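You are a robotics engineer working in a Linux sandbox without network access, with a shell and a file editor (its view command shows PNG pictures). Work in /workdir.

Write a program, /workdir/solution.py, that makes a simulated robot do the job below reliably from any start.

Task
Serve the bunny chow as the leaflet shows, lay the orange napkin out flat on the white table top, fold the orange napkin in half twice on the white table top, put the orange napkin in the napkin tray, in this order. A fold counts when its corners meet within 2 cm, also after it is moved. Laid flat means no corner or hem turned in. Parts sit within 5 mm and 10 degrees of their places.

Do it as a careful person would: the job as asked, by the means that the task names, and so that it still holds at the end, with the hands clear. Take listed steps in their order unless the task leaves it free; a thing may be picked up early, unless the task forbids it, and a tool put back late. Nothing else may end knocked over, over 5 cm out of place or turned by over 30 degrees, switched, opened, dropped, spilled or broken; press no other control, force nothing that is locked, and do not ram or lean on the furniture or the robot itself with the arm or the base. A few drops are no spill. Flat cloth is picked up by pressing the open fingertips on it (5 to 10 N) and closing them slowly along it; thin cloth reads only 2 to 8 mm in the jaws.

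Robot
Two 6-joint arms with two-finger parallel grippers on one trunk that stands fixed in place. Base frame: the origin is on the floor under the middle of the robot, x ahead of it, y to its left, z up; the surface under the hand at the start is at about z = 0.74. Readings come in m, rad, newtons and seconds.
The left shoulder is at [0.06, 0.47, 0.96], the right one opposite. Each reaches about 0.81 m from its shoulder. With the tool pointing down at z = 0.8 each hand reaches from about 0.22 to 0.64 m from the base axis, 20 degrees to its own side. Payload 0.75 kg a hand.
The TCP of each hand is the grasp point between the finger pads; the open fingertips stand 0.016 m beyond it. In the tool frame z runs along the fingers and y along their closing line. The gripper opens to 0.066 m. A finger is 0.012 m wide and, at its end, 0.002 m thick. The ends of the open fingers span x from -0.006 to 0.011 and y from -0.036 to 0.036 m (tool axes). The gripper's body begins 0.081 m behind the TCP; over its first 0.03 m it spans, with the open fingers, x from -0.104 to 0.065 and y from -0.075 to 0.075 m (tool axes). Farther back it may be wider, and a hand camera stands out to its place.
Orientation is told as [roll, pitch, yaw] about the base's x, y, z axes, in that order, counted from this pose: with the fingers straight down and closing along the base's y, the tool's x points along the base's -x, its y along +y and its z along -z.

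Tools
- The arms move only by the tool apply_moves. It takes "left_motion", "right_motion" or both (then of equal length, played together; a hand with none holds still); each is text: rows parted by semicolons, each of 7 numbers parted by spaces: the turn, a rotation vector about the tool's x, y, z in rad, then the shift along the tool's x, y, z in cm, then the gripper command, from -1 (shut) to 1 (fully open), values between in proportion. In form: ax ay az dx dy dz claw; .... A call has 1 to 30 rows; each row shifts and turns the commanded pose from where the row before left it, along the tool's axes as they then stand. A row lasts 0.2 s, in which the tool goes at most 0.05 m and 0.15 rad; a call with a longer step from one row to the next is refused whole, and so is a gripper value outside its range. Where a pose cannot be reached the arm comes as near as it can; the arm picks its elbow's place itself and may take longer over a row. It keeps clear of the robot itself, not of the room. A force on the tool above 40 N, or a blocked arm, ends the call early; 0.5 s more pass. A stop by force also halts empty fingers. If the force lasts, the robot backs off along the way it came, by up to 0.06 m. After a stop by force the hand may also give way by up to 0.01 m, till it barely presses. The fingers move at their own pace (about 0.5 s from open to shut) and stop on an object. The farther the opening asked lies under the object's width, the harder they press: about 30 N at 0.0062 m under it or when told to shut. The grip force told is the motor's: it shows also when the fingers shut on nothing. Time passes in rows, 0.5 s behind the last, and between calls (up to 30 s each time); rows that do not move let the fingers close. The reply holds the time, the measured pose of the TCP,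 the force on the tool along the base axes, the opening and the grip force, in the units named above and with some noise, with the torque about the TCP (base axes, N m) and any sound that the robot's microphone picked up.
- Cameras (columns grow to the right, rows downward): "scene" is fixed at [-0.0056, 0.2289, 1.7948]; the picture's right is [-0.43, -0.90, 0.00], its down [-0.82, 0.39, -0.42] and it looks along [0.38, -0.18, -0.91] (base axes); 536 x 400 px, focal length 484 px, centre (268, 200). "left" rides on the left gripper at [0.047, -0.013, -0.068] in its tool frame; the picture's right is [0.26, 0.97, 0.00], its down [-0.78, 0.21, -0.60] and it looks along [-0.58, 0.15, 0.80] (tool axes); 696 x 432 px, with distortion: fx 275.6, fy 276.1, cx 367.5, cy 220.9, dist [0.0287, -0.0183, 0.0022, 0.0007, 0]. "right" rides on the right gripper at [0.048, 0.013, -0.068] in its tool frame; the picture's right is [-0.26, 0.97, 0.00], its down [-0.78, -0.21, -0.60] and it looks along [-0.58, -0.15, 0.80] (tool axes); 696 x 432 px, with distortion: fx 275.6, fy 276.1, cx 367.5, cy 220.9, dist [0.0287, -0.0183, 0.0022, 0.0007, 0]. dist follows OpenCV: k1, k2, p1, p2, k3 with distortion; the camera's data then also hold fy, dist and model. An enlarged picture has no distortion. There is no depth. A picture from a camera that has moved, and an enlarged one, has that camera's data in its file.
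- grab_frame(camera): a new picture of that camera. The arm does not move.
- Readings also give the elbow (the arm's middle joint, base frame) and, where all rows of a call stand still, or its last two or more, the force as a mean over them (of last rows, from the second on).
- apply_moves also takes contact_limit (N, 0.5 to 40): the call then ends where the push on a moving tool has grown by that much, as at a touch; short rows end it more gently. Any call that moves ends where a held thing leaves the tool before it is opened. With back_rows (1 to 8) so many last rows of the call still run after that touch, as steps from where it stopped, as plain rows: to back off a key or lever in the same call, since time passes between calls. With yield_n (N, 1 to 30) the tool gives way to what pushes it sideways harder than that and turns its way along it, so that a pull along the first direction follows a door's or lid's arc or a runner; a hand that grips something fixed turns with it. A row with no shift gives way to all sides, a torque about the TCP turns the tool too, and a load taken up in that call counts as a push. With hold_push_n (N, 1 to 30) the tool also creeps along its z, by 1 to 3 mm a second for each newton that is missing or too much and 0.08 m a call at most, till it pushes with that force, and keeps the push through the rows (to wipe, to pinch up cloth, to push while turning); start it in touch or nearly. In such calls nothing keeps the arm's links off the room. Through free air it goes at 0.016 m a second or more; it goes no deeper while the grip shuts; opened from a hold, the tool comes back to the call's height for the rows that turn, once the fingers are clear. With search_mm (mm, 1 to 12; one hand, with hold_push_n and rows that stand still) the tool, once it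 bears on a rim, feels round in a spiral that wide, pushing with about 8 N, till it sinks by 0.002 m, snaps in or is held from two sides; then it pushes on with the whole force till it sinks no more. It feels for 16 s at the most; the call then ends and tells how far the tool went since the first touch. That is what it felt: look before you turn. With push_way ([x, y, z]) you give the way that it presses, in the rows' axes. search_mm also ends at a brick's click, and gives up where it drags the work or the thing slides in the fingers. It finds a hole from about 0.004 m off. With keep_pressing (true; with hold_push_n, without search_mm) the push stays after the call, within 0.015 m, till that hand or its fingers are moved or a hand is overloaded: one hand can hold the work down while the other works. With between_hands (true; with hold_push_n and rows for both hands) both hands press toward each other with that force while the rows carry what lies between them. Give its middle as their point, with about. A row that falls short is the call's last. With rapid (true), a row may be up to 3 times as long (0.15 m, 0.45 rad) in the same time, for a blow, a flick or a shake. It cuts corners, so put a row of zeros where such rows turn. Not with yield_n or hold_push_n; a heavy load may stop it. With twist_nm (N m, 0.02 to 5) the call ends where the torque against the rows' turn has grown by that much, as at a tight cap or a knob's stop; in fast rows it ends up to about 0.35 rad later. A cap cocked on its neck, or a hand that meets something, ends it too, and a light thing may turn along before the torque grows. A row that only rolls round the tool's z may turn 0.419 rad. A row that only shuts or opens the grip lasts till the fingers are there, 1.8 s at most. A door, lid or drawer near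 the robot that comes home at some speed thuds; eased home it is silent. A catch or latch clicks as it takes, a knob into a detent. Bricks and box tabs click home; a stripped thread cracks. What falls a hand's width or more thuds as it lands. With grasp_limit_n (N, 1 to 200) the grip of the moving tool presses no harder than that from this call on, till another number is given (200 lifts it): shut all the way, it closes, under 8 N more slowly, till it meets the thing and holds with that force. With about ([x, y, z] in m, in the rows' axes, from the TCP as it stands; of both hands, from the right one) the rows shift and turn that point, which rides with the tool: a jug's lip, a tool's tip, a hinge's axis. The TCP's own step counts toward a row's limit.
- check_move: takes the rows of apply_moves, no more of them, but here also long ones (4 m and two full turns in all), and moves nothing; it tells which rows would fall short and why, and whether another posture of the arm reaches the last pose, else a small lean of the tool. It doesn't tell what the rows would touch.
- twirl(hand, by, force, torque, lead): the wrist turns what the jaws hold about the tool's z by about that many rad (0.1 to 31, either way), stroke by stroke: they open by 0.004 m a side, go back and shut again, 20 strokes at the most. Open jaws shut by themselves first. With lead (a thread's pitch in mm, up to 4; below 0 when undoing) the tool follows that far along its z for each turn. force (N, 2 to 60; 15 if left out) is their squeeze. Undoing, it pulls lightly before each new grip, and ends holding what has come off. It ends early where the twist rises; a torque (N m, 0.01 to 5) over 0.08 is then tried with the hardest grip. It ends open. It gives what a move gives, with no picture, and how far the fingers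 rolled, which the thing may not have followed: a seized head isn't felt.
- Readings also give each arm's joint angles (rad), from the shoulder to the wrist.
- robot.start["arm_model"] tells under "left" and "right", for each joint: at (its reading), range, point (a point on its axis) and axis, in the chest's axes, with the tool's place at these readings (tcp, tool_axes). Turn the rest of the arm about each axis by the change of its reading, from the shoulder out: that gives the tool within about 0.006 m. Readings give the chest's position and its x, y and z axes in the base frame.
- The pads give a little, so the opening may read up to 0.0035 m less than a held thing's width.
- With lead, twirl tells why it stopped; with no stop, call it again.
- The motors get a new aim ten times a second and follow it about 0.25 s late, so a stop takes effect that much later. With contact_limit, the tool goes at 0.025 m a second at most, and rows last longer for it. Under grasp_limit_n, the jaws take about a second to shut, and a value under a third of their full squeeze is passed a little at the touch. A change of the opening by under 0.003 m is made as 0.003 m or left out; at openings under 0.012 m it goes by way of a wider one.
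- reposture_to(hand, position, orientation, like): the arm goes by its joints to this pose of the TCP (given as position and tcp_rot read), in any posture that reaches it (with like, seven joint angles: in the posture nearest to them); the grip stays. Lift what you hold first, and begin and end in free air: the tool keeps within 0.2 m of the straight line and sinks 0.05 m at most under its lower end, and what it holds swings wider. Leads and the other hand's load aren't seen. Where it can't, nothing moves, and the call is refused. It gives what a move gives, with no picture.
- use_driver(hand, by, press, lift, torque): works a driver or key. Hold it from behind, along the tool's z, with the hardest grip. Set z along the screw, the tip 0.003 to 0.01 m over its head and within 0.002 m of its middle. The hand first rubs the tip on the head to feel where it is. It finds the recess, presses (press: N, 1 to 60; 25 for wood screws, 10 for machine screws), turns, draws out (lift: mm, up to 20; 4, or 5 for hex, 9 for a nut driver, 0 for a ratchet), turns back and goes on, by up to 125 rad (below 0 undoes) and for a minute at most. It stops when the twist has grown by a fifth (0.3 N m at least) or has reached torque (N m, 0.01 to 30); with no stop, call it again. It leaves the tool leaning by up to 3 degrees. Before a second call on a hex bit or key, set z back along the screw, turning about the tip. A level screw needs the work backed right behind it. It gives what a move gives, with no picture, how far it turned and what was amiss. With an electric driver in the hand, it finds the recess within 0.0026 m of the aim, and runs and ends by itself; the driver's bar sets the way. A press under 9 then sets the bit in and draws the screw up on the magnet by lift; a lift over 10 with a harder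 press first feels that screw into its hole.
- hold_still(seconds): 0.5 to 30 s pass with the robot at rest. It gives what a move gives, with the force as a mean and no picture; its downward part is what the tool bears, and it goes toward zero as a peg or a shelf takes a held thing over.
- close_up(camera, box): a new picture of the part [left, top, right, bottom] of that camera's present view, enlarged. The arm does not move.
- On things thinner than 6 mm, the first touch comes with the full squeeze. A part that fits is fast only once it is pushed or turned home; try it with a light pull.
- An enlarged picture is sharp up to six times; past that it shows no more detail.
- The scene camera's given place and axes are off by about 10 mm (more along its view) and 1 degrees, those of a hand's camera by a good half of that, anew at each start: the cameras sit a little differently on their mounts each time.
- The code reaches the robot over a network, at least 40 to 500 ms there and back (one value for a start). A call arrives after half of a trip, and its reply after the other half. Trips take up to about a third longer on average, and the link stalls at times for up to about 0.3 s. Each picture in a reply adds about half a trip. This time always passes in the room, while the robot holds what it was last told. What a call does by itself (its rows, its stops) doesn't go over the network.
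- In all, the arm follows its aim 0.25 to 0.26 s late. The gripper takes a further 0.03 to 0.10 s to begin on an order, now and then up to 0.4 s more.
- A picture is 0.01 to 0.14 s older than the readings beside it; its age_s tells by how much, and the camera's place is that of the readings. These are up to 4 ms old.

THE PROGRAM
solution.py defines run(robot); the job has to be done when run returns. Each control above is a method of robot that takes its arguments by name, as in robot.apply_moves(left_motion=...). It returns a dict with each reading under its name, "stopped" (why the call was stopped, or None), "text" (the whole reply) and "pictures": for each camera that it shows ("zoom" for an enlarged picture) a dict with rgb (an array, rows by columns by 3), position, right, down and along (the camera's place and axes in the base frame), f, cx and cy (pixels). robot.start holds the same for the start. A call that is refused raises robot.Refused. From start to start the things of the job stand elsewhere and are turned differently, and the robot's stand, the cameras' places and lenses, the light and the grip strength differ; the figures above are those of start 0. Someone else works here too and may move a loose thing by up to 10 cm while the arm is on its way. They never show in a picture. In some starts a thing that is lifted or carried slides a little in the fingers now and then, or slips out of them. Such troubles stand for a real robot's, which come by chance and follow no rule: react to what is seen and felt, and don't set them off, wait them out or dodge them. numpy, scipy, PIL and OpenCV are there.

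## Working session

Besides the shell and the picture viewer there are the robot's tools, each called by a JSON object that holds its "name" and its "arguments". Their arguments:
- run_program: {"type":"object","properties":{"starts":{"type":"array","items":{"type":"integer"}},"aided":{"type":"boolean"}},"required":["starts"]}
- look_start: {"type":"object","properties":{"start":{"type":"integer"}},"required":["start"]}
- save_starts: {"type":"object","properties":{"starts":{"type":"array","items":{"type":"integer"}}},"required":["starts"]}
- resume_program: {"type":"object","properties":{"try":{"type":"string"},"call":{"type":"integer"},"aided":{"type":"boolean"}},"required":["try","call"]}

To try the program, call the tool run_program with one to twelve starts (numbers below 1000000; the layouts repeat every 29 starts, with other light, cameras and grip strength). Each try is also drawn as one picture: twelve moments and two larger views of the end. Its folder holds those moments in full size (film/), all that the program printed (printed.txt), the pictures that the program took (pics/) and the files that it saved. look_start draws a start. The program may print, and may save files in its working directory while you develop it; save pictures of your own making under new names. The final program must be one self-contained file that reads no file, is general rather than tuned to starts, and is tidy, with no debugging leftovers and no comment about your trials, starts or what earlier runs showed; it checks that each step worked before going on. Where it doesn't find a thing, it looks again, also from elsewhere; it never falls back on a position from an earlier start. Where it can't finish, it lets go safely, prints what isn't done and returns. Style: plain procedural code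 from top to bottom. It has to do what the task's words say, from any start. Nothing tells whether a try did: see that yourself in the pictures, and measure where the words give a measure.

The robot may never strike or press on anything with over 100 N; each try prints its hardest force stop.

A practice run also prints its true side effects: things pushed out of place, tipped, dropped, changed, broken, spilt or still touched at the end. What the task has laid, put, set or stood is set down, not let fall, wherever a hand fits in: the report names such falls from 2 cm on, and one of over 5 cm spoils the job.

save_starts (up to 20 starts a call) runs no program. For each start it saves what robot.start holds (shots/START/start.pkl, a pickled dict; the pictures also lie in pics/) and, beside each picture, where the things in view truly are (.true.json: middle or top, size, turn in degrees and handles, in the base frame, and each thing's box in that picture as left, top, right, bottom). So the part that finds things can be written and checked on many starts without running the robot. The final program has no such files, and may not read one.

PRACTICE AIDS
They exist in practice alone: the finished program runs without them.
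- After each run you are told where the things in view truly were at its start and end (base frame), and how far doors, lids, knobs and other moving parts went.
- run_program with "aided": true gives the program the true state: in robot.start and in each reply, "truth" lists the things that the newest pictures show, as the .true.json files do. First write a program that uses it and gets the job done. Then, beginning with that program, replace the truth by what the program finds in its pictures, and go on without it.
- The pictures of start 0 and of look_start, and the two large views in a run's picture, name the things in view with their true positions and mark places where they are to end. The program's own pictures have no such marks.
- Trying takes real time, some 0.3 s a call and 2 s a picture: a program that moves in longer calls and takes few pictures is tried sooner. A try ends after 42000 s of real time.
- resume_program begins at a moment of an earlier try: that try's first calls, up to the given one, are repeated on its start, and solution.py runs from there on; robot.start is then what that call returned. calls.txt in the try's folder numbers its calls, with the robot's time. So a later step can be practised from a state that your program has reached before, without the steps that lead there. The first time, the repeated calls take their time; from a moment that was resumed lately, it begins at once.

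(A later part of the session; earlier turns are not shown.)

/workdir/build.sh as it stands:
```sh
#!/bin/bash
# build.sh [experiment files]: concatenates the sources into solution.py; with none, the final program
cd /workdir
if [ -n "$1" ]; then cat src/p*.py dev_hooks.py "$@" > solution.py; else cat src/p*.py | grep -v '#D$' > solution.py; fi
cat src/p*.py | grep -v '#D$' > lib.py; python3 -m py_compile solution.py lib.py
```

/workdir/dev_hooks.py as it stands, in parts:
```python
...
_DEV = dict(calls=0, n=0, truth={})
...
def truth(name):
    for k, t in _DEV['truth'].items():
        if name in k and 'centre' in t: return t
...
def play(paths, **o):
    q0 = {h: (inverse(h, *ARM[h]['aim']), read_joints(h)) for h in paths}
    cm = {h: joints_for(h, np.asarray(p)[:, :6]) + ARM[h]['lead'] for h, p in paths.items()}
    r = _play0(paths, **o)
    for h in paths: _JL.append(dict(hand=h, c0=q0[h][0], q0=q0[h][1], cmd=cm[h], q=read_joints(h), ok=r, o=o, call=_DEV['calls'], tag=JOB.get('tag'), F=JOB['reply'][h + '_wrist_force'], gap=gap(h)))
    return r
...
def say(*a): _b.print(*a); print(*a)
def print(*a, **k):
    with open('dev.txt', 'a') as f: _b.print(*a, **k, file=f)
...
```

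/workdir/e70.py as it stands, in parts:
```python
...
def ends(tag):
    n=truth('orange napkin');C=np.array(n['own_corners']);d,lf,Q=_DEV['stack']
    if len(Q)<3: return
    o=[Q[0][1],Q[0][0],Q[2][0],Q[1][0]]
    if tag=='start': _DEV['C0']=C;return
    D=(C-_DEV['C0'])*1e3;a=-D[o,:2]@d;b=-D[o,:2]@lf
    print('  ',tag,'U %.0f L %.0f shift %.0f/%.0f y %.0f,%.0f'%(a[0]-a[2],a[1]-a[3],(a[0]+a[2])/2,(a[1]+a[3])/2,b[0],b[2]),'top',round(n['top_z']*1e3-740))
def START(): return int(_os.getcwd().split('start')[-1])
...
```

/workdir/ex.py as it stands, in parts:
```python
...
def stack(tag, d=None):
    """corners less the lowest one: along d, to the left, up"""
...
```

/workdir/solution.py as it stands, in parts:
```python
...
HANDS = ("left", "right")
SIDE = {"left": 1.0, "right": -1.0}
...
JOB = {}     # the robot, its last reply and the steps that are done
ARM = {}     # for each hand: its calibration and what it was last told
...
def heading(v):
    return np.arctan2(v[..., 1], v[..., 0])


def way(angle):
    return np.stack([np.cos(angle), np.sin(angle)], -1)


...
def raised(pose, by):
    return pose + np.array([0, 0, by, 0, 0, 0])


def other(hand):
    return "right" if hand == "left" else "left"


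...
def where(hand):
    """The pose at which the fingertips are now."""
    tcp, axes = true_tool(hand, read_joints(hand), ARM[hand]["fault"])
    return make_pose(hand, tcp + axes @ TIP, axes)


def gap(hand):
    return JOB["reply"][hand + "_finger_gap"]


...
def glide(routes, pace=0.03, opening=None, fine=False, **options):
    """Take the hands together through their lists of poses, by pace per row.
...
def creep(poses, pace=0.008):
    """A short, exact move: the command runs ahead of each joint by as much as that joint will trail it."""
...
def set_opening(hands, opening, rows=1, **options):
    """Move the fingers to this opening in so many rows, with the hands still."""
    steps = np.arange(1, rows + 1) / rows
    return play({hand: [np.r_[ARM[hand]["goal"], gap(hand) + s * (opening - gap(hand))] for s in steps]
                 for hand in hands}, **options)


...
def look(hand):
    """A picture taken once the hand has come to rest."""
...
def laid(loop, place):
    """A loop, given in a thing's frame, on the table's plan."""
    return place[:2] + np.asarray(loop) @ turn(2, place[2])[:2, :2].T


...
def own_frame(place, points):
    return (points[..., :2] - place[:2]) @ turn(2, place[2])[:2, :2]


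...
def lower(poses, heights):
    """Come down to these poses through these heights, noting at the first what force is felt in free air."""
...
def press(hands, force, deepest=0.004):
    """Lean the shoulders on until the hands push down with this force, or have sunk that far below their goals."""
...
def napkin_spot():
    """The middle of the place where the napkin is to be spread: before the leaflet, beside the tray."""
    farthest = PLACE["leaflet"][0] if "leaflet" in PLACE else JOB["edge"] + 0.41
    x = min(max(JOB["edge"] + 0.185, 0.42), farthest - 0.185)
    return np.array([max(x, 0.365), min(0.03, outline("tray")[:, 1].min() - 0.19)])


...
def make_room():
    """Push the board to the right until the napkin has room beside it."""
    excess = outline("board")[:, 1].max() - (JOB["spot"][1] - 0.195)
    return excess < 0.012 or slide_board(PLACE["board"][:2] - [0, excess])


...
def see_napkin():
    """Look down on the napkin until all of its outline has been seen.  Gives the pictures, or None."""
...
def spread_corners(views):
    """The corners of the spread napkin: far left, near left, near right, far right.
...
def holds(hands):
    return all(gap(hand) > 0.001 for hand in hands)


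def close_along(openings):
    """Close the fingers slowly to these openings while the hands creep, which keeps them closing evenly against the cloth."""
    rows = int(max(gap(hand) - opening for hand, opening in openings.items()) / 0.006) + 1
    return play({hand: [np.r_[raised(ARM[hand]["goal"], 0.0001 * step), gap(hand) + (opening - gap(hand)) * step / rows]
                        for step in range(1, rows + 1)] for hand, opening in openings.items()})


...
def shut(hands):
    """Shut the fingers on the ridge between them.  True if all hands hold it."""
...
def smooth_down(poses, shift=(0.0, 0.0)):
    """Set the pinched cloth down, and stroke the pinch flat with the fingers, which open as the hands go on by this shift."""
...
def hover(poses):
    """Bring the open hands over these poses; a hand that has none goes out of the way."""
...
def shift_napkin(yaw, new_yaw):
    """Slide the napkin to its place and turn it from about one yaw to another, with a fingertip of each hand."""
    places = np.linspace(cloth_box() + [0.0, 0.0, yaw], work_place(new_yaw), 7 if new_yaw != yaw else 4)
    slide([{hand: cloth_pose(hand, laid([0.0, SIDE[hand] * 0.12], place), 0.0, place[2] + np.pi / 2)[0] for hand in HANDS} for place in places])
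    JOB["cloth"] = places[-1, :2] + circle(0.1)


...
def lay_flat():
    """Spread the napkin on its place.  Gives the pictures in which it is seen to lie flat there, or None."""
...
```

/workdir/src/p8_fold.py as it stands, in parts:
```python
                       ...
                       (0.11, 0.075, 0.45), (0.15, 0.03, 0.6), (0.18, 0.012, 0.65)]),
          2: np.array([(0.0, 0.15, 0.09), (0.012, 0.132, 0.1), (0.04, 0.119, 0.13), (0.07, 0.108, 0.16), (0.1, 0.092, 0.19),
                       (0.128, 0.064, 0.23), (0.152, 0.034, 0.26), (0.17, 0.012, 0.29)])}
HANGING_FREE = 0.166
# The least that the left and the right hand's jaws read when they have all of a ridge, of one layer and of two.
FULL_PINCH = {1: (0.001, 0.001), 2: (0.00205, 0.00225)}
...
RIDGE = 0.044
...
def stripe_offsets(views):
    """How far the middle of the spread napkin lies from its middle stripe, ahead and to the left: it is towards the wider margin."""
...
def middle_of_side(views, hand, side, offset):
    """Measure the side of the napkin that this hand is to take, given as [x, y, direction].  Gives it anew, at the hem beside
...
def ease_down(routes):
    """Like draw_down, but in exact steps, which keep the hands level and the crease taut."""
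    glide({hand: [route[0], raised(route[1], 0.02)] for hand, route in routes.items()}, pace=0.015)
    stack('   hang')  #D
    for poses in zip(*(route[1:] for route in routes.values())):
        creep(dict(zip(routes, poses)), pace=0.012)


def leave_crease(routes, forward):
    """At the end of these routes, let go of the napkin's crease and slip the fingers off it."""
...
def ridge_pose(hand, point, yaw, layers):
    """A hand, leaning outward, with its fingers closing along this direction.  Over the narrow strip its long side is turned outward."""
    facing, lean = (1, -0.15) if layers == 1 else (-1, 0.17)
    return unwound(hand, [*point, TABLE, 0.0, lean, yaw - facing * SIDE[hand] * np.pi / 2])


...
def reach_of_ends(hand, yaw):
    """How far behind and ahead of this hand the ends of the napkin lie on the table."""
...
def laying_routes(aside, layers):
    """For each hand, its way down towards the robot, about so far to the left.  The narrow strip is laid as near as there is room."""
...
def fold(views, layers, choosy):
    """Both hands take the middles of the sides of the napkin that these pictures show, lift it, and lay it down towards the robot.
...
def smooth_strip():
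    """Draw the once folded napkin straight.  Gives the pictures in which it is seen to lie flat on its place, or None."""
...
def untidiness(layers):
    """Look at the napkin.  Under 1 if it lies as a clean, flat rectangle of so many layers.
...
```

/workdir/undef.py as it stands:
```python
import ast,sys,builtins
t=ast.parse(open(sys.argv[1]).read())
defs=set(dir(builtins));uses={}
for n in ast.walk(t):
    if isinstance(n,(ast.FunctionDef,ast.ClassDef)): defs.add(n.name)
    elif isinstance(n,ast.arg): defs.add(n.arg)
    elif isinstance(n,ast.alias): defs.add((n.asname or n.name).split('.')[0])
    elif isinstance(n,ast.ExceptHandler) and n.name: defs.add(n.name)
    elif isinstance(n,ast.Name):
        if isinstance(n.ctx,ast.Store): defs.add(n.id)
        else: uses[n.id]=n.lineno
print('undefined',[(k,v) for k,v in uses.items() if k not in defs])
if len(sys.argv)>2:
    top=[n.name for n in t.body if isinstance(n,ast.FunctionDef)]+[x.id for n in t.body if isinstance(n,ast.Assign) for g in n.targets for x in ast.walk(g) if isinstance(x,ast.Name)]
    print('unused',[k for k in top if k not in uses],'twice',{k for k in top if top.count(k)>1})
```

```bash
cd /workdir && python3 - <<'E'
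p='src/p8_fold.py';s=open(p).read()
s=s.replace('''          2: np.array([(0.0, 0.15, 0.09), (0.012, 0.132, 0.1), (0.04, 0.119, 0.13), (0.07, 0.108, 0.16), (0.1, 0.092, 0.19),
                       (0.128, 0.064, 0.23), (0.152, 0.034, 0.26), (0.17, 0.012, 0.29)])}
''','''          2: np.array([(0.0, 0.15, 0.34), (0.012, 0.132, 0.35), (0.04, 0.119, 0.38), (0.07, 0.108, 0.41), (0.1, 0.092, 0.365),
                       (0.128, 0.064, 0.335), (0.152, 0.034, 0.305), (0.17, 0.012, 0.29)])}
''')
open(p,'w').write(s)
E
cat > e79.py <<'E'
_srv=serve
def serve(name):
    r=_srv(name)
    if not r: say('SERVE FAILED',name)
    return r or name=='spoon'
def now(): return JOB['reply']['time']
def G(): return [round(gap(h)*1e4) for h in HANDS]
def thin(): return [h for h,l in zip(HANDS,FULL_PINCH[2]) if not l<gap(h)<.008]
def UL():
    C=np.array(truth('orange napkin')['own_corners']);d,lf,Q=_DEV['stack'];o=[Q[0][1],Q[0][0],Q[2][0],Q[1][0]];a=-((C-_DEV['C0'])*1e3)[o,:2]@d
    return 'U%.0f L%.0f'%(a[0]-a[2],a[1]-a[3])
def even(ups):
    yaw=heading(ups['left'][:2]-ups['right'][:2])-np.pi/2
    reaches=np.array([reach_of_ends(h,yaw) for h in HANDS])
    C=np.array(truth('orange napkin')['own_corners']);d,lf,Q=_DEV['stack']
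    o=[Q[0][1],Q[2][0],Q[0][0],Q[1][0]];r=own_frame(np.r_[where('right')[:2],yaw],C[o])*1e3;r[::2,0]*=-1
    ok=not thin() and np.abs(reaches-.119).max()<.0075
    print('T   up',G(),'seen',*(reaches*1e3-119).round().astype(int).ravel(),'true',*(r[:,0]-117).round().astype(int),'OK' if ok else '')
    return ok
def regrip(h,pose,depth):
    set_opening([h],.012+depth*1.1,2);creep({h:raised(pose,-depth)});shut([h]);creep({h:pose})
PV=[dict(span=.047,ins=(.012,.018),f=7),dict(span=.050,ins=(.012,.018),f=7),dict(span=.047,ins=(.021,.031),f=7),dict(span=.047,ins=(.012,.018),f=11)]
def trial(views,k):
    n=(START()+k)%4;v=PV[n];inplace=(START()//4+k//2)%2==0
    corners=spread_corners(views)
    sides={hand:np.r_[(near+far)/2,heading(far-near)] for hand,(near,far) in zip(HANDS,corners[[[1,0],[2,3]],:2])}
    stack('T %d V%d'%(k,n),-way(sides['left'][2]))
    def rg(sides):
        yaw=heading(sides['left'][:2]-sides['right'][:2])-np.pi/2
        return {h:ridge_pose(h,laid([0.,-SIDE[h]*i],sides[h]),yaw,2) for h,i in zip(HANDS,v['ins'])}
    offset=JOB['offsets'][1];top=middle_of_side(views,'right',sides['right'],offset)
    lag=np.clip(own_frame(sides['right'],top)[0]-.001,-.004,.004) if top is not None else 0.
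    hover(rg(sides));ends('start')
    seen={h:middle_of_side([look(h)],h,sides[h],offset) for h in HANDS}
    if any(s is None for s in seen.values()): return False
    seen['right'][:2]-=lag*way(seen['right'][2]);grips=rg(seen)
    spans={h:max(v['span']-max(seen[h][3]-.002,0),.022) for h in HANDS};rests=dict.fromkeys(HANDS,.014+(v['span']-RIDGE)/2)
    for h in HANDS: ARM[h]['opening']=spans[h]
    glide({h:raised(p,.04) for h,p in grips.items()},pace=.015,grasp_limit_n=200);lower(grips,[.022,.01,.003])
    def close(hs):
        for _ in range(3):
            press(hs,v['f'],.012);o=[round(gap(h)*1e3) for h in hs]
            if close_along({h:rests[h] for h in hs}) or all(gap(h)<rests[h]+.004 for h in hs): break
        a=UL();creep({h:raised(where(h),.002) for h in hs});b=UL();shut(hs)
        print('T   pinch',''.join(h[0] for h in hs),o,a,b,UL(),G())
    close(HANDS)
    for j in range(2*inplace):
        hs=thin()
        if not hs: break
        creep({h:raised(grips[h],.003) for h in hs});press(hs,4.,.012)
        play({h:np.r_[ARM[h]['goal'],0.]+np.linspace(.3,1,8)[:,None]*np.r_[0,0,.0005,0,0,0,spans[h]+.002*(j+1)] for h in hs})
        close(hs)
    if not holds(HANDS): smooth_down(grips);return False
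    ups={h:raised(np.r_[where(h)[:2],grips[h][2:]],.045) for h in HANDS}
    creep({h:raised(p,-.01) for h,p in ups.items()},pace=.012);creep(ups,pace=.012)
    ok=even(ups)
    for j in range(2):
        hs=thin()
        if ok and (j or (START()+k//2)%2): break
        depth=(.012,.02)[j] if hs else (.006,0.)[j]
        for h in hs or HANDS:
            if holds([other(h)]): regrip(h,ups[h],depth)
        print('T   regrip',''.join(h[0] for h in hs or HANDS),depth);ok=even(ups)
    if now()<1000 or not ok and now()<1120 or not holds(HANDS): smooth_down(grips);return False
    routes={h:np.vstack([raised(np.r_[where(h)[:2],grips[h][2:]],HANGING_FREE),r]) for h,r in laying_routes(0.,2).items()}
    ease_down(routes);stack('T   first %s'%G())
    glide({h:raised(r[[-3,-5]],.02) for h,r in routes.items()},pace=.02)
    ease_down({h:np.vstack([raised(r[2],.03),r[1:]]) for h,r in routes.items()})
    leave_crease(routes,way(np.pi));stack('T   off');untidiness(4)
    return True
def do_napkin():
    JOB['spot']=napkin_spot();make_room()
    global TIME_ALLOWED
    TIME_ALLOWED=800.
    views=lay_flat()
    if views is None: return
    JOB['offsets']=stripe_offsets(views)
    if not fold(views,1,False): return
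    see_napkin();shift_napkin(0.,-np.pi/2)
    for k in range(9):
        views=smooth_strip()
        if views is None or trial(views,k) or now()>1150: return
def clear_hands(): pass
E
./build.sh ex.py e70.py e79.py && python3 undef.py solution.py; grep -n "truth" dev_hooks.py | head -3 >/dev/null; python3 -c "
print([(s,s%29,s%4,s//4%2) for s in (118,119,120,98,101,89,100,115,109,90,99,110)])"
```

```text
undefined []
[(118, 2, 2, 1), (119, 3, 3, 1), (120, 4, 0, 0), (98, 11, 2, 0), (101, 14, 1, 1), (89, 2, 1, 0), (100, 13, 0, 1), (115, 28, 3, 0), (109, 22, 1, 1), (90, 3, 2, 0), (99, 12, 3, 0), (110, 23, 2, 1)]
```

{"name": "run_program", "arguments": {"starts": [118,119,120,98,101,89,100,115,109,92,99,110], "aided": true}}

```text
start 118: the program ran to its end; ended at 1229 s after 807 calls; force stops 0; side effects: none; picture: runs/194_start118/film.png
truly, at the start (base frame, m): serving board middle [0.314, -0.221, 0.748], turned 91.0 degrees; curry-filled loaf middle [0.547, -0.224, 0.77], turned 0.0 degrees; bread plug middle [0.465, -0.168, 0.752], turned 75.0 degrees; sambal spoon middle [0.489, -0.012, 0.746], turned 53.0 degrees; carrot sambal dish middle [0.495, -0.325, 0.756], turned 16.0 degrees; chutney dish middle [0.372, -0.393, 0.756], turned 81.0 degrees; raita dish middle [0.533, -0.417, 0.756], turned -43.0 degrees; orange napkin middle [0.443, 0.175, 0.763], its own corners [[0.427, 0.206, 0.741], [0.385, 0.115, 0.762], [0.442, 0.046, 0.741], [0.521, 0.225, 0.744]], 27% lying open; white table top top [0.506, 0.04, 0.74], turned -90.0 degrees; tray top [0.346, 0.463, 0.745], turned -79.0 degrees; leaflet middle [0.714, -0.152, 0.873], turned -89.0 degrees
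truly, at the end (base frame, m): serving board middle [0.316, -0.283, 0.748], turned 92.0 degrees; curry-filled loaf middle [0.316, -0.347, 0.779], turned 92.0 degrees; bread plug middle [0.316, -0.347, 0.812], turned 91.0 degrees; sambal spoon middle [0.369, -0.243, 0.755], turned 92.0 degrees; carrot sambal dish middle [0.265, -0.272, 0.765], turned 123.0 degrees; chutney dish middle [0.264, -0.209, 0.765], turned 174.0 degrees; raita dish middle [0.318, -0.239, 0.765], turned 137.0 degrees; orange napkin middle [0.388, 0.02, 0.746], its own corners [[0.477, 0.011, 0.743], [0.431, 0.074, 0.741], [0.437, -0.094, 0.744], [0.447, -0.077, 0.742]], 34% lying open; white table top top [0.506, 0.04, 0.74], turned -90.0 degrees; tray top [0.346, 0.463, 0.745], turned -79.0 degrees; napkin tray middle [0.346, 0.463, 0.754], turned -79.0 degrees; leaflet middle [0.714, -0.152, 0.873], turned -89.0 degrees

start 119: the program ran to its end; ended at 1345 s after 846 calls; force stops 0; side effects: none; picture: runs/194_start119/film.png
truly, at the start (base frame, m): serving board middle [0.263, -0.196, 0.748], turned -91.0 degrees; curry-filled loaf middle [0.436, -0.282, 0.77], turned 85.0 degrees; bread plug middle [0.407, 0.0, 0.752], turned 158.0 degrees; sambal spoon middle [0.424, -0.1, 0.746], turned -175.0 degrees; carrot sambal dish middle [0.399, -0.385, 0.756], turned -76.0 degrees; chutney dish middle [0.389, -0.163, 0.756], turned 176.0 degrees; raita dish middle [0.343, -0.473, 0.756], turned 29.0 degrees; orange napkin middle [0.373, 0.183, 0.758], its own corners [[0.348, 0.197, 0.741], [0.331, 0.107, 0.746], [0.41, 0.06, 0.743], [0.429, 0.27, 0.741]], 30% lying open; white table top top [0.456, 0.04, 0.74], turned -90.0 degrees; tray top [0.365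, 0.44, 0.745], turned -117.0 degrees; leaflet middle [0.654, -0.123, 0.873], turned -88.0 degrees
truly, at the end (base frame, m): serving board middle [0.283, -0.281, 0.748], turned -90.0 degrees; curry-filled loaf middle [0.285, -0.218, 0.779], turned 90.0 degrees; bread plug middle [0.286, -0.219, 0.812], turned 89.0 degrees; sambal spoon middle [0.225, -0.322, 0.755], turned -92.0 degrees; carrot sambal dish middle [0.332, -0.293, 0.765], turned -167.0 degrees; chutney dish middle [0.333, -0.357, 0.765], turned 81.0 degrees; raita dish middle [0.279, -0.326, 0.765], turned 116.0 degrees; orange napkin middle [0.373, 0.008, 0.744], its own corners [[0.449, -0.049, 0.742], [0.449, -0.043, 0.741], [0.439, -0.074, 0.745], [0.446, -0.06, 0.746]], 27% lying open; white table top top [0.456, 0.04, 0.74], turned -90.0 degrees; tray top [0.365, 0.44, 0.745], turned -117.0 degrees; napkin tray middle [0.365, 0.44, 0.754], turned -117.0 degrees; leaflet middle [0.654, -0.123, 0.873], turned -88.0 degrees

start 120: the program ran to its end; ended at 1228 s after 825 calls; force stops 0; side effects: none; picture: runs/194_start120/film.png
truly, at the start (base frame, m): serving board middle [0.306, -0.225, 0.748], turned -90.0 degrees; curry-filled loaf middle [0.489, -0.283, 0.77], turned -157.0 degrees; bread plug middle [0.54, -0.162, 0.752], turned 11.0 degrees; sambal spoon middle [0.498, -0.047, 0.746], turned 32.0 degrees; carrot sambal dish middle [0.386, -0.446, 0.756], turned -2.0 degrees; chutney dish middle [0.38, -0.026, 0.756], turned 93.0 degrees; raita dish middle [0.306, -0.435, 0.756], turned -119.0 degrees; orange napkin middle [0.464, 0.106, 0.757], its own corners [[0.443, 0.14, 0.74], [0.389, 0.057, 0.761], [0.429, -0.034, 0.742], [0.568, 0.156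, 0.741]], 36% lying open; white table top top [0.506, -0.01, 0.74], turned -90.0 degrees; tray top [0.449, 0.347, 0.745], turned -73.0 degrees; leaflet middle [0.716, -0.152, 0.873], turned -88.0 degrees; napkin tray middle [0.449, 0.347, 0.754], turned -73.0 degrees
truly, at the end (base frame, m): serving board middle [0.31, -0.281, 0.748], turned -90.0 degrees; curry-filled loaf middle [0.31, -0.217, 0.779], turned 90.0 degrees; bread plug middle [0.311, -0.216, 0.812], turned -89.0 degrees; sambal spoon middle [0.254, -0.319, 0.755], turned -91.0 degrees; carrot sambal dish middle [0.359, -0.293, 0.765], turned -2.0 degrees; chutney dish middle [0.359, -0.357, 0.765], turned 2.0 degrees; raita dish middle [0.305, -0.325, 0.765], turned -73.0 degrees; orange napkin middle [0.381, 0.015, 0.75], its own corners [[0.477, -0.019, 0.741], [0.422, 0.01, 0.741], [0.393, -0.106, 0.741], [0.465, -0.027, 0.741]], 32% lying open; white table top top [0.506, -0.01, 0.74], turned -90.0 degrees; tray top [0.449, 0.347, 0.745], turned -73.0 degrees; napkin tray middle [0.449, 0.347, 0.754], turned -73.0 degrees; leaflet middle [0.716, -0.152, 0.873], turned -88.0 degrees

start 98: the program ran to its end; ended at 1238 s after 722 calls; force stops 0; side effects: none; picture: runs/194_start98/film.png
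truly, at the start (base frame, m): serving board middle [0.331, -0.171, 0.748], turned -87.0 degrees; curry-filled loaf middle [0.585, -0.171, 0.77], turned 12.0 degrees; bread plug middle [0.614, -0.347, 0.752], turned -130.0 degrees; sambal spoon middle [0.515, -0.032, 0.746], turned 78.0 degrees; carrot sambal dish middle [0.469, -0.132, 0.756], turned 95.0 degrees; chutney dish middle [0.465, -0.326, 0.756], turned -104.0 degrees; raita dish middle [0.425, -0.479, 0.756], turned -96.0 degrees; orange napkin middle [0.429, 0.175, 0.762], its own corners [[0.419, 0.213, 0.741], [0.424, 0.091, 0.744], [0.427, 0.04, 0.741], [0.511, 0.244, 0.744]], 28% lying open; white table top top [0.556, 0.04, 0.74], turned -90.0 degrees; tray top [0.355, 0.346, 0.745], turned -91.0 degrees; leaflet middle [0.761, -0.127, 0.873], turned -90.0 degrees; napkin tray middle [0.355, 0.346, 0.754], turned -91.0 degrees
truly, at the end (base frame, m): serving board middle [0.339, -0.276, 0.748], turned -87.0 degrees; curry-filled loaf middle [0.335, -0.212, 0.779], turned -87.0 degrees; bread plug middle [0.337, -0.214, 0.812], turned 93.0 degrees; sambal spoon middle [0.286, -0.318, 0.755], turned -87.0 degrees; carrot sambal dish middle [0.389, -0.285, 0.765], turned 97.0 degrees; chutney dish middle [0.392, -0.349, 0.765], turned 170.0 degrees; raita dish middle [0.337, -0.32, 0.765], turned -125.0 degrees; orange napkin middle [0.387, 0.01, 0.746], its own corners [[0.486, 0.002, 0.744], [0.412, 0.004, 0.741], [0.441, -0.075, 0.741], [0.446, -0.072, 0.746]], 29% lying open; white table top top [0.556, 0.04, 0.74], turned -90.0 degrees; tray top [0.355, 0.346, 0.745], turned -91.0 degrees; napkin tray middle [0.355, 0.346, 0.754], turned -91.0 degrees; leaflet middle [0.761, -0.127,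 0.873], turned -90.0 degrees

start 101: the program ran to its end; ended at 1342 s after 747 calls; force stops 0; side effects: none; picture: runs/194_start101/film.png
truly, at the start (base frame, m): serving board middle [0.342, -0.11, 0.748], turned -89.0 degrees; curry-filled loaf middle [0.513, -0.287, 0.77], turned -31.0 degrees; bread plug middle [0.606, -0.083, 0.752], turned 174.0 degrees; sambal spoon middle [0.574, 0.01, 0.746], turned -164.0 degrees; carrot sambal dish middle [0.433, -0.435, 0.756], turned -149.0 degrees; chutney dish middle [0.612, -0.211, 0.756], turned -106.0 degrees; raita dish middle [0.633, -0.367, 0.756], turned -51.0 degrees; orange napkin middle [0.487, 0.172, 0.758], its own corners [[0.466, 0.178, 0.74], [0.434, 0.091, 0.757], [0.5, 0.05, 0.741], [0.572, 0.255, 0.741]], 31% lying open; white table top top [0.556, 0.04, 0.74], turned -90.0 degrees; tray top [0.516, 0.475, 0.745], turned -113.0 degrees
truly, at the end (base frame, m): serving board middle [0.355, -0.274, 0.748], turned -87.0 degrees; curry-filled loaf middle [0.35, -0.211, 0.779], turned 93.0 degrees; bread plug middle [0.35, -0.212, 0.812], turned -87.0 degrees; sambal spoon middle [0.301, -0.319, 0.755], turned -87.0 degrees; carrot sambal dish middle [0.405, -0.283, 0.765], turned -146.0 degrees; chutney dish middle [0.409, -0.346, 0.765], turned -133.0 degrees; raita dish middle [0.353, -0.319, 0.765], turned -49.0 degrees; orange napkin middle [0.367, 0.012, 0.744], its own corners [[0.447, -0.052, 0.744], [0.447, -0.049, 0.741], [0.412, -0.076, 0.746], [0.45, -0.033, 0.743]], 28% lying open; white table top top [0.556, 0.04, 0.74], turned -90.0 degrees; tray top [0.516, 0.475, 0.745], turned -113.0 degrees; napkin tray middle [0.516, 0.475, 0.754], turned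 -113.0 degrees; leaflet middle [0.765, -0.085, 0.873], turned -92.0 degrees

start 89: the program ran to its end; ended at 810 s after 553 calls; force stops 0; side effects: none; picture: runs/194_start89/film.png
truly, at the start (base frame, m): serving board middle [0.314, -0.221, 0.748], turned 91.0 degrees; curry-filled loaf middle [0.547, -0.224, 0.77], turned 0.0 degrees; bread plug middle [0.465, -0.168, 0.752], turned 75.0 degrees; sambal spoon middle [0.489, -0.012, 0.746], turned 53.0 degrees; carrot sambal dish middle [0.495, -0.325, 0.756], turned 16.0 degrees; chutney dish middle [0.372, -0.393, 0.756], turned 81.0 degrees; raita dish middle [0.533, -0.417, 0.756], turned -43.0 degrees; orange napkin middle [0.443, 0.174, 0.763], its own corners [[0.427, 0.206, 0.741], [0.385, 0.115, 0.762], [0.442, 0.046, 0.741], [0.521, 0.225, 0.744]], 27% lying open; white table top top [0.506, 0.04, 0.74], turned -90.0 degrees; tray top [0.346, 0.463, 0.745], turned -79.0 degrees; leaflet middle [0.714, -0.152, 0.873], turned -89.0 degrees
truly, at the end (base frame, m): serving board middle [0.316, -0.281, 0.748], turned 92.0 degrees; curry-filled loaf middle [0.317, -0.345, 0.779], turned 93.0 degrees; bread plug middle [0.317, -0.343, 0.812], turned 93.0 degrees; sambal spoon middle [0.369, -0.241, 0.755], turned 93.0 degrees; carrot sambal dish middle [0.265, -0.271, 0.765], turned -162.0 degrees; chutney dish middle [0.263, -0.207, 0.765], turned 173.0 degrees; raita dish middle [0.317, -0.237, 0.765], turned -161.0 degrees; orange napkin middle [0.408, 0.041, 0.741], its own corners [[0.267, 0.184, 0.741], [0.26, -0.108, 0.741], [0.549, -0.101, 0.744], [0.521, 0.167, 0.746]], 94% lying open; white table top top [0.506, 0.04, 0.74], turned -90.0 degrees;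 tray top [0.346, 0.463, 0.745], turned -79.0 degrees; napkin tray middle [0.346, 0.463, 0.754], turned -79.0 degrees; leaflet middle [0.714, -0.152, 0.873], turned -89.0 degrees

start 100: the program ran to its end; ended at 1219 s after 728 calls; force stops 0; side effects: none; picture: runs/194_start100/film.png
truly, at the start (base frame, m): serving board middle [0.319, -0.219, 0.748], turned -88.0 degrees; curry-filled loaf middle [0.512, -0.316, 0.77], turned -111.0 degrees; bread plug middle [0.318, -0.527, 0.752], turned -5.0 degrees; sambal spoon middle [0.523, -0.102, 0.746], turned -70.0 degrees; carrot sambal dish middle [0.562, -0.445, 0.756], turned 80.0 degrees; chutney dish middle [0.366, -0.397, 0.756], turned -163.0 degrees; raita dish middle [0.291, -0.387, 0.756], turned 123.0 degrees; orange napkin middle [0.392, 0.056, 0.756], its own corners [[0.351, 0.074, 0.74], [0.337, 0.007, 0.755], [0.47, -0.067, 0.741], [0.454, 0.163, 0.743]], 35% lying open; white table top top [0.506, -0.01, 0.74], turned -90.0 degrees; tray top [0.331, 0.303, 0.745], turned -92.0 degrees; leaflet middle [0.692, -0.094, 0.873], turned -95.0 degrees; napkin tray middle [0.331, 0.303, 0.754], turned -92.0 degrees
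truly, at the end (base frame, m): serving board middle [0.328, -0.303, 0.748], turned -85.0 degrees; curry-filled loaf middle [0.323, -0.241, 0.779], turned 95.0 degrees; bread plug middle [0.322, -0.242, 0.812], turned 94.0 degrees; sambal spoon middle [0.274, -0.347, 0.755], turned -86.0 degrees; carrot sambal dish middle [0.379, -0.311, 0.765], turned 87.0 degrees; chutney dish middle [0.385, -0.375, 0.765], turned 112.0 degrees; raita dish middle [0.327, -0.347, 0.765], turned 68.0 degrees; orange napkin middle [0.382, -0.008, 0.743], its own corners [[0.456, -0.071, 0.75], [0.459, -0.074, 0.741], [0.444, -0.082, 0.741], [0.451, -0.075, 0.748]], 27% lying open; white table top top [0.506, -0.01, 0.74], turned -90.0 degrees; tray top [0.331, 0.303, 0.745], turned -92.0 degrees; napkin tray middle [0.331, 0.303, 0.754], turned -92.0 degrees; leaflet middle [0.692, -0.094, 0.873], turned -95.0 degrees

start 115: the program ran to its end; ended at 1209 s after 722 calls; force stops 0; side effects: none; picture: runs/194_start115/film.png
truly, at the start (base frame, m): serving board middle [0.245, -0.225, 0.748], turned -81.0 degrees; curry-filled loaf middle [0.487, -0.409, 0.77], turned 21.0 degrees; bread plug middle [0.398, -0.298, 0.752], turned 39.0 degrees; sambal spoon middle [0.42, -0.154, 0.746], turned 109.0 degrees; carrot sambal dish middle [0.228, -0.439, 0.756], turned -165.0 degrees; chutney dish middle [0.511, -0.301, 0.756], turned 32.0 degrees; raita dish middle [0.501, -0.161, 0.756], turned -27.0 degrees; orange napkin middle [0.323, 0.099, 0.759], its own corners [[0.299, 0.117, 0.74], [0.271, 0.044, 0.749], [0.338, -0.029, 0.741], [0.404, 0.162, 0.741]], 30% lying open; white table top top [0.456, -0.01, 0.74], turned -90.0 degrees; tray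 top [0.395, 0.43, 0.745], turned -99.0 degrees; leaflet middle [0.663, -0.126, 0.873], turned -90.0 degrees
truly, at the end (base frame, m): serving board middle [0.292, -0.278, 0.748], turned -79.0 degrees; curry-filled loaf middle [0.28, -0.216, 0.779], turned 101.0 degrees; bread plug middle [0.281, -0.217, 0.812], turned 101.0 degrees; sambal spoon middle [0.244, -0.328, 0.755], turned -80.0 degrees; carrot sambal dish middle [0.343, -0.28, 0.765], turned 114.0 degrees; chutney dish middle [0.355, -0.344, 0.765], turned -48.0 degrees; raita dish middle [0.297, -0.322, 0.765], turned -123.0 degrees; orange napkin middle [0.368, -0.005, 0.744], its own corners [[0.445, -0.067, 0.741], [0.45, -0.056, 0.741], [0.429, -0.082, 0.745], [0.441, -0.068, 0.742]], 27% lying open; white table top top [0.456, -0.01, 0.74], turned -90.0 degrees; tray top [0.395, 0.43, 0.745], turned -99.0 degrees; napkin tray middle [0.395, 0.43, 0.754], turned -99.0 degrees; leaflet middle [0.663, -0.126, 0.873], turned -90.0 degrees

start 109: the program ran to its end; ended at 1229 s after 674 calls; force stops 0; side effects: none; picture: runs/194_start109/film.png
truly, at the start (base frame, m): serving board middle [0.325, -0.299, 0.748], turned -81.0 degrees; curry-filled loaf middle [0.277, -0.521, 0.77], turned -167.0 degrees; bread plug middle [0.429, -0.491, 0.752], turned 92.0 degrees; sambal spoon middle [0.514, -0.201, 0.746], turned 0.0 degrees; carrot sambal dish middle [0.568, -0.402, 0.756], turned 98.0 degrees; chutney dish middle [0.485, -0.295, 0.756], turned -160.0 degrees; raita dish middle [0.476, -0.378, 0.756], turned -80.0 degrees; orange napkin middle [0.421, 0.041, 0.76], its own corners [[0.404, 0.067, 0.74], [0.37, 0.008, 0.746], [0.425, -0.1, 0.746],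 [0.503, 0.092, 0.741]], 31% lying open; white table top top [0.506, -0.06, 0.74], turned -90.0 degrees; tray top [0.304, 0.348, 0.745], turned -91.0 degrees; leaflet middle [0.705, -0.26, 0.873], turned -90.0 degrees
truly, at the end (base frame, m): serving board middle [0.326, -0.296, 0.748], turned -82.0 degrees; curry-filled loaf middle [0.319, -0.233, 0.779], turned 98.0 degrees; bread plug middle [0.321, -0.234, 0.812], turned -82.0 degrees; sambal spoon middle [0.277, -0.344, 0.755], turned -82.0 degrees; carrot sambal dish middle [0.377, -0.302, 0.765], turned 60.0 degrees; chutney dish middle [0.385, -0.365, 0.765], turned 117.0 degrees; raita dish middle [0.327, -0.341, 0.765], turned 138.0 degrees; orange napkin middle [0.416, -0.001, 0.744], its own corners [[0.531, -0.088, 0.741], [0.273, -0.031, 0.741], [0.271, -0.029, 0.743], [0.531, -0.09, 0.742]], 43% lying open; white table top top [0.506, -0.06, 0.74], turned -90.0 degrees; napkin tray middle [0.304, 0.348, 0.754], turned -91.0 degrees; leaflet middle [0.705, -0.26, 0.873], turned -90.0 degrees

start 92: the program ran to its end; ended at 1301 s after 806 calls; force stops 0; side effects: none; picture: runs/194_start92/film.png
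truly, at the start (base frame, m): serving board middle [0.328, -0.271, 0.748], turned -88.0 degrees; curry-filled loaf middle [0.518, -0.321, 0.77], turned -5.0 degrees; bread plug middle [0.603, -0.318, 0.752], turned -85.0 degrees; sambal spoon middle [0.504, -0.141, 0.746], turned 44.0 degrees; carrot sambal dish middle [0.59, -0.513, 0.756], turned 118.0 degrees; chutney dish middle [0.546, -0.425, 0.756], turned -122.0 degrees; raita dish middle [0.296, -0.529, 0.756], turned -164.0 degrees; orange napkin middle [0.461, 0.053, 0.763], its own corners [[0.442, 0.082, 0.74], [0.4, 0.023, 0.754], [0.485, -0.08, 0.741], [0.515, 0.132, 0.743]], 29% lying open; white table top top [0.556, -0.06, 0.74], turned -90.0 degrees; tray top [0.428, 0.373, 0.745], turned -123.0 degrees; leaflet middle [0.758, -0.249, 0.873], turned -88.0 degrees; napkin tray middle [0.428, 0.373, 0.754], turned -123.0 degrees
truly, at the end (base frame, m): serving board middle [0.324, -0.283, 0.748], turned -87.0 degrees; curry-filled loaf middle [0.323, -0.22, 0.779], turned 93.0 degrees; bread plug middle [0.324, -0.218, 0.812], turned 93.0 degrees; sambal spoon middle [0.27, -0.323, 0.755], turned -87.0 degrees; carrot sambal dish middle [0.374, -0.293, 0.765], turned 45.0 degrees; chutney dish middle [0.377, -0.357, 0.765], turned 151.0 degrees; raita dish middle [0.322, -0.328, 0.765], turned -101.0 degrees; orange napkin middle [0.384, -0.016, 0.744], its own corners [[0.461, -0.084, 0.743], [0.462, -0.073, 0.741], [0.428, -0.102, 0.744], [0.441, -0.093, 0.746]], 28% lying open; white table top top [0.556, -0.06, 0.74], turned -90.0 degrees; tray top [0.428, 0.373, 0.745], turned -123.0 degrees; napkin tray middle [0.428, 0.373, 0.754], turned -123.0 degrees; leaflet middle [0.758, -0.249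, 0.873], turned -88.0 degrees

start 99: the program ran to its end; ended at 1242 s after 722 calls; force stops 0; side effects: none; picture: runs/194_start99/film.png
truly, at the start (base frame, m): serving board middle [0.354, -0.242, 0.748], turned -80.0 degrees; curry-filled loaf middle [0.327, -0.578, 0.77], turned -21.0 degrees; bread plug middle [0.589, -0.322, 0.752], turned -62.0 degrees; sambal spoon middle [0.563, -0.186, 0.746], turned -64.0 degrees; carrot sambal dish middle [0.591, -0.488, 0.756], turned -33.0 degrees; chutney dish middle [0.441, -0.539, 0.756], turned 61.0 degrees; raita dish middle [0.382, -0.466, 0.756], turned 83.0 degrees; orange napkin middle [0.511, 0.106, 0.76], its own corners [[0.489, 0.116, 0.74], [0.452, 0.057, 0.756], [0.509, -0.024, 0.741], [0.598, 0.18, 0.744]], 30% lying open; white table top top [0.556, -0.06, 0.74], turned -90.0 degrees; tray top [0.466, 0.298, 0.745], turned -106.0 degrees; napkin tray middle [0.466, 0.298, 0.754], turned -106.0 degrees; leaflet middle [0.754, -0.231, 0.873], turned -89.0 degrees
truly, at the end (base frame, m): serving board middle [0.372, -0.329, 0.748], turned -77.0 degrees; curry-filled loaf middle [0.359, -0.268, 0.779], turned 102.0 degrees; bread plug middle [0.359, -0.27, 0.812], turned 103.0 degrees; sambal spoon middle [0.327, -0.379, 0.755], turned -76.0 degrees; carrot sambal dish middle [0.423, -0.33, 0.765], turned -113.0 degrees; chutney dish middle [0.437, -0.393, 0.765], turned -17.0 degrees; raita dish middle [0.377, -0.373, 0.765], turned -178.0 degrees; orange napkin middle [0.376, -0.007, 0.743], its own corners [[0.453, -0.072, 0.742], [0.454, -0.071, 0.741], [0.439, -0.077, 0.741], [0.445, -0.072, 0.748]], 26% lying open; white table top top [0.556, -0.06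, 0.74], turned -90.0 degrees; tray top [0.466, 0.298, 0.745], turned -106.0 degrees; napkin tray middle [0.466, 0.298, 0.754], turned -106.0 degrees; leaflet middle [0.754, -0.231, 0.873], turned -89.0 degrees

start 110: the program ran to its end; ended at 1272 s after 745 calls; force stops 0; side effects: none; picture: runs/194_start110/film.png
truly, at the start (base frame, m): serving board middle [0.319, -0.168, 0.748], turned -90.0 degrees; curry-filled loaf middle [0.472, -0.209, 0.77], turned 47.0 degrees; bread plug middle [0.565, -0.223, 0.752], turned -6.0 degrees; sambal spoon middle [0.52, -0.091, 0.746], turned -44.0 degrees; carrot sambal dish middle [0.483, -0.301, 0.756], turned -108.0 degrees; chutney dish middle [0.401, -0.406, 0.756], turned -93.0 degrees; raita dish middle [0.527, -0.397, 0.756], turned -157.0 degrees; orange napkin middle [0.445, 0.194, 0.76], its own corners [[0.427, 0.22, 0.741], [0.451, 0.106, 0.748], [0.458, 0.061, 0.741], [0.512, 0.27, 0.744]], 27% lying open; white table top top [0.506, 0.04, 0.74], turned -90.0 degrees; tray top [0.443, 0.449, 0.745], turned -110.0 degrees
truly, at the end (base frame, m): serving board middle [0.325, -0.273, 0.748], turned -87.0 degrees; curry-filled loaf middle [0.322, -0.211, 0.779], turned -87.0 degrees; bread plug middle [0.322, -0.211, 0.812], turned 93.0 degrees; sambal spoon middle [0.271, -0.314, 0.755], turned -87.0 degrees; carrot sambal dish middle [0.375, -0.283, 0.765], turned -135.0 degrees; chutney dish middle [0.38, -0.347, 0.765], turned -179.0 degrees; raita dish middle [0.323, -0.318, 0.765], turned 144.0 degrees; orange napkin middle [0.384, 0.001, 0.743], its own corners [[0.461, -0.062, 0.743], [0.462, -0.06, 0.741], [0.439, -0.076, 0.743], [0.456, -0.068, 0.744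]], 27% lying open; white table top top [0.506, 0.04, 0.74], turned -90.0 degrees; tray top [0.443, 0.449, 0.745], turned -110.0 degrees; napkin tray middle [0.443, 0.449, 0.754], turned -110.0 degrees; leaflet middle [0.702, -0.207, 0.873], turned -90.0 degrees
```

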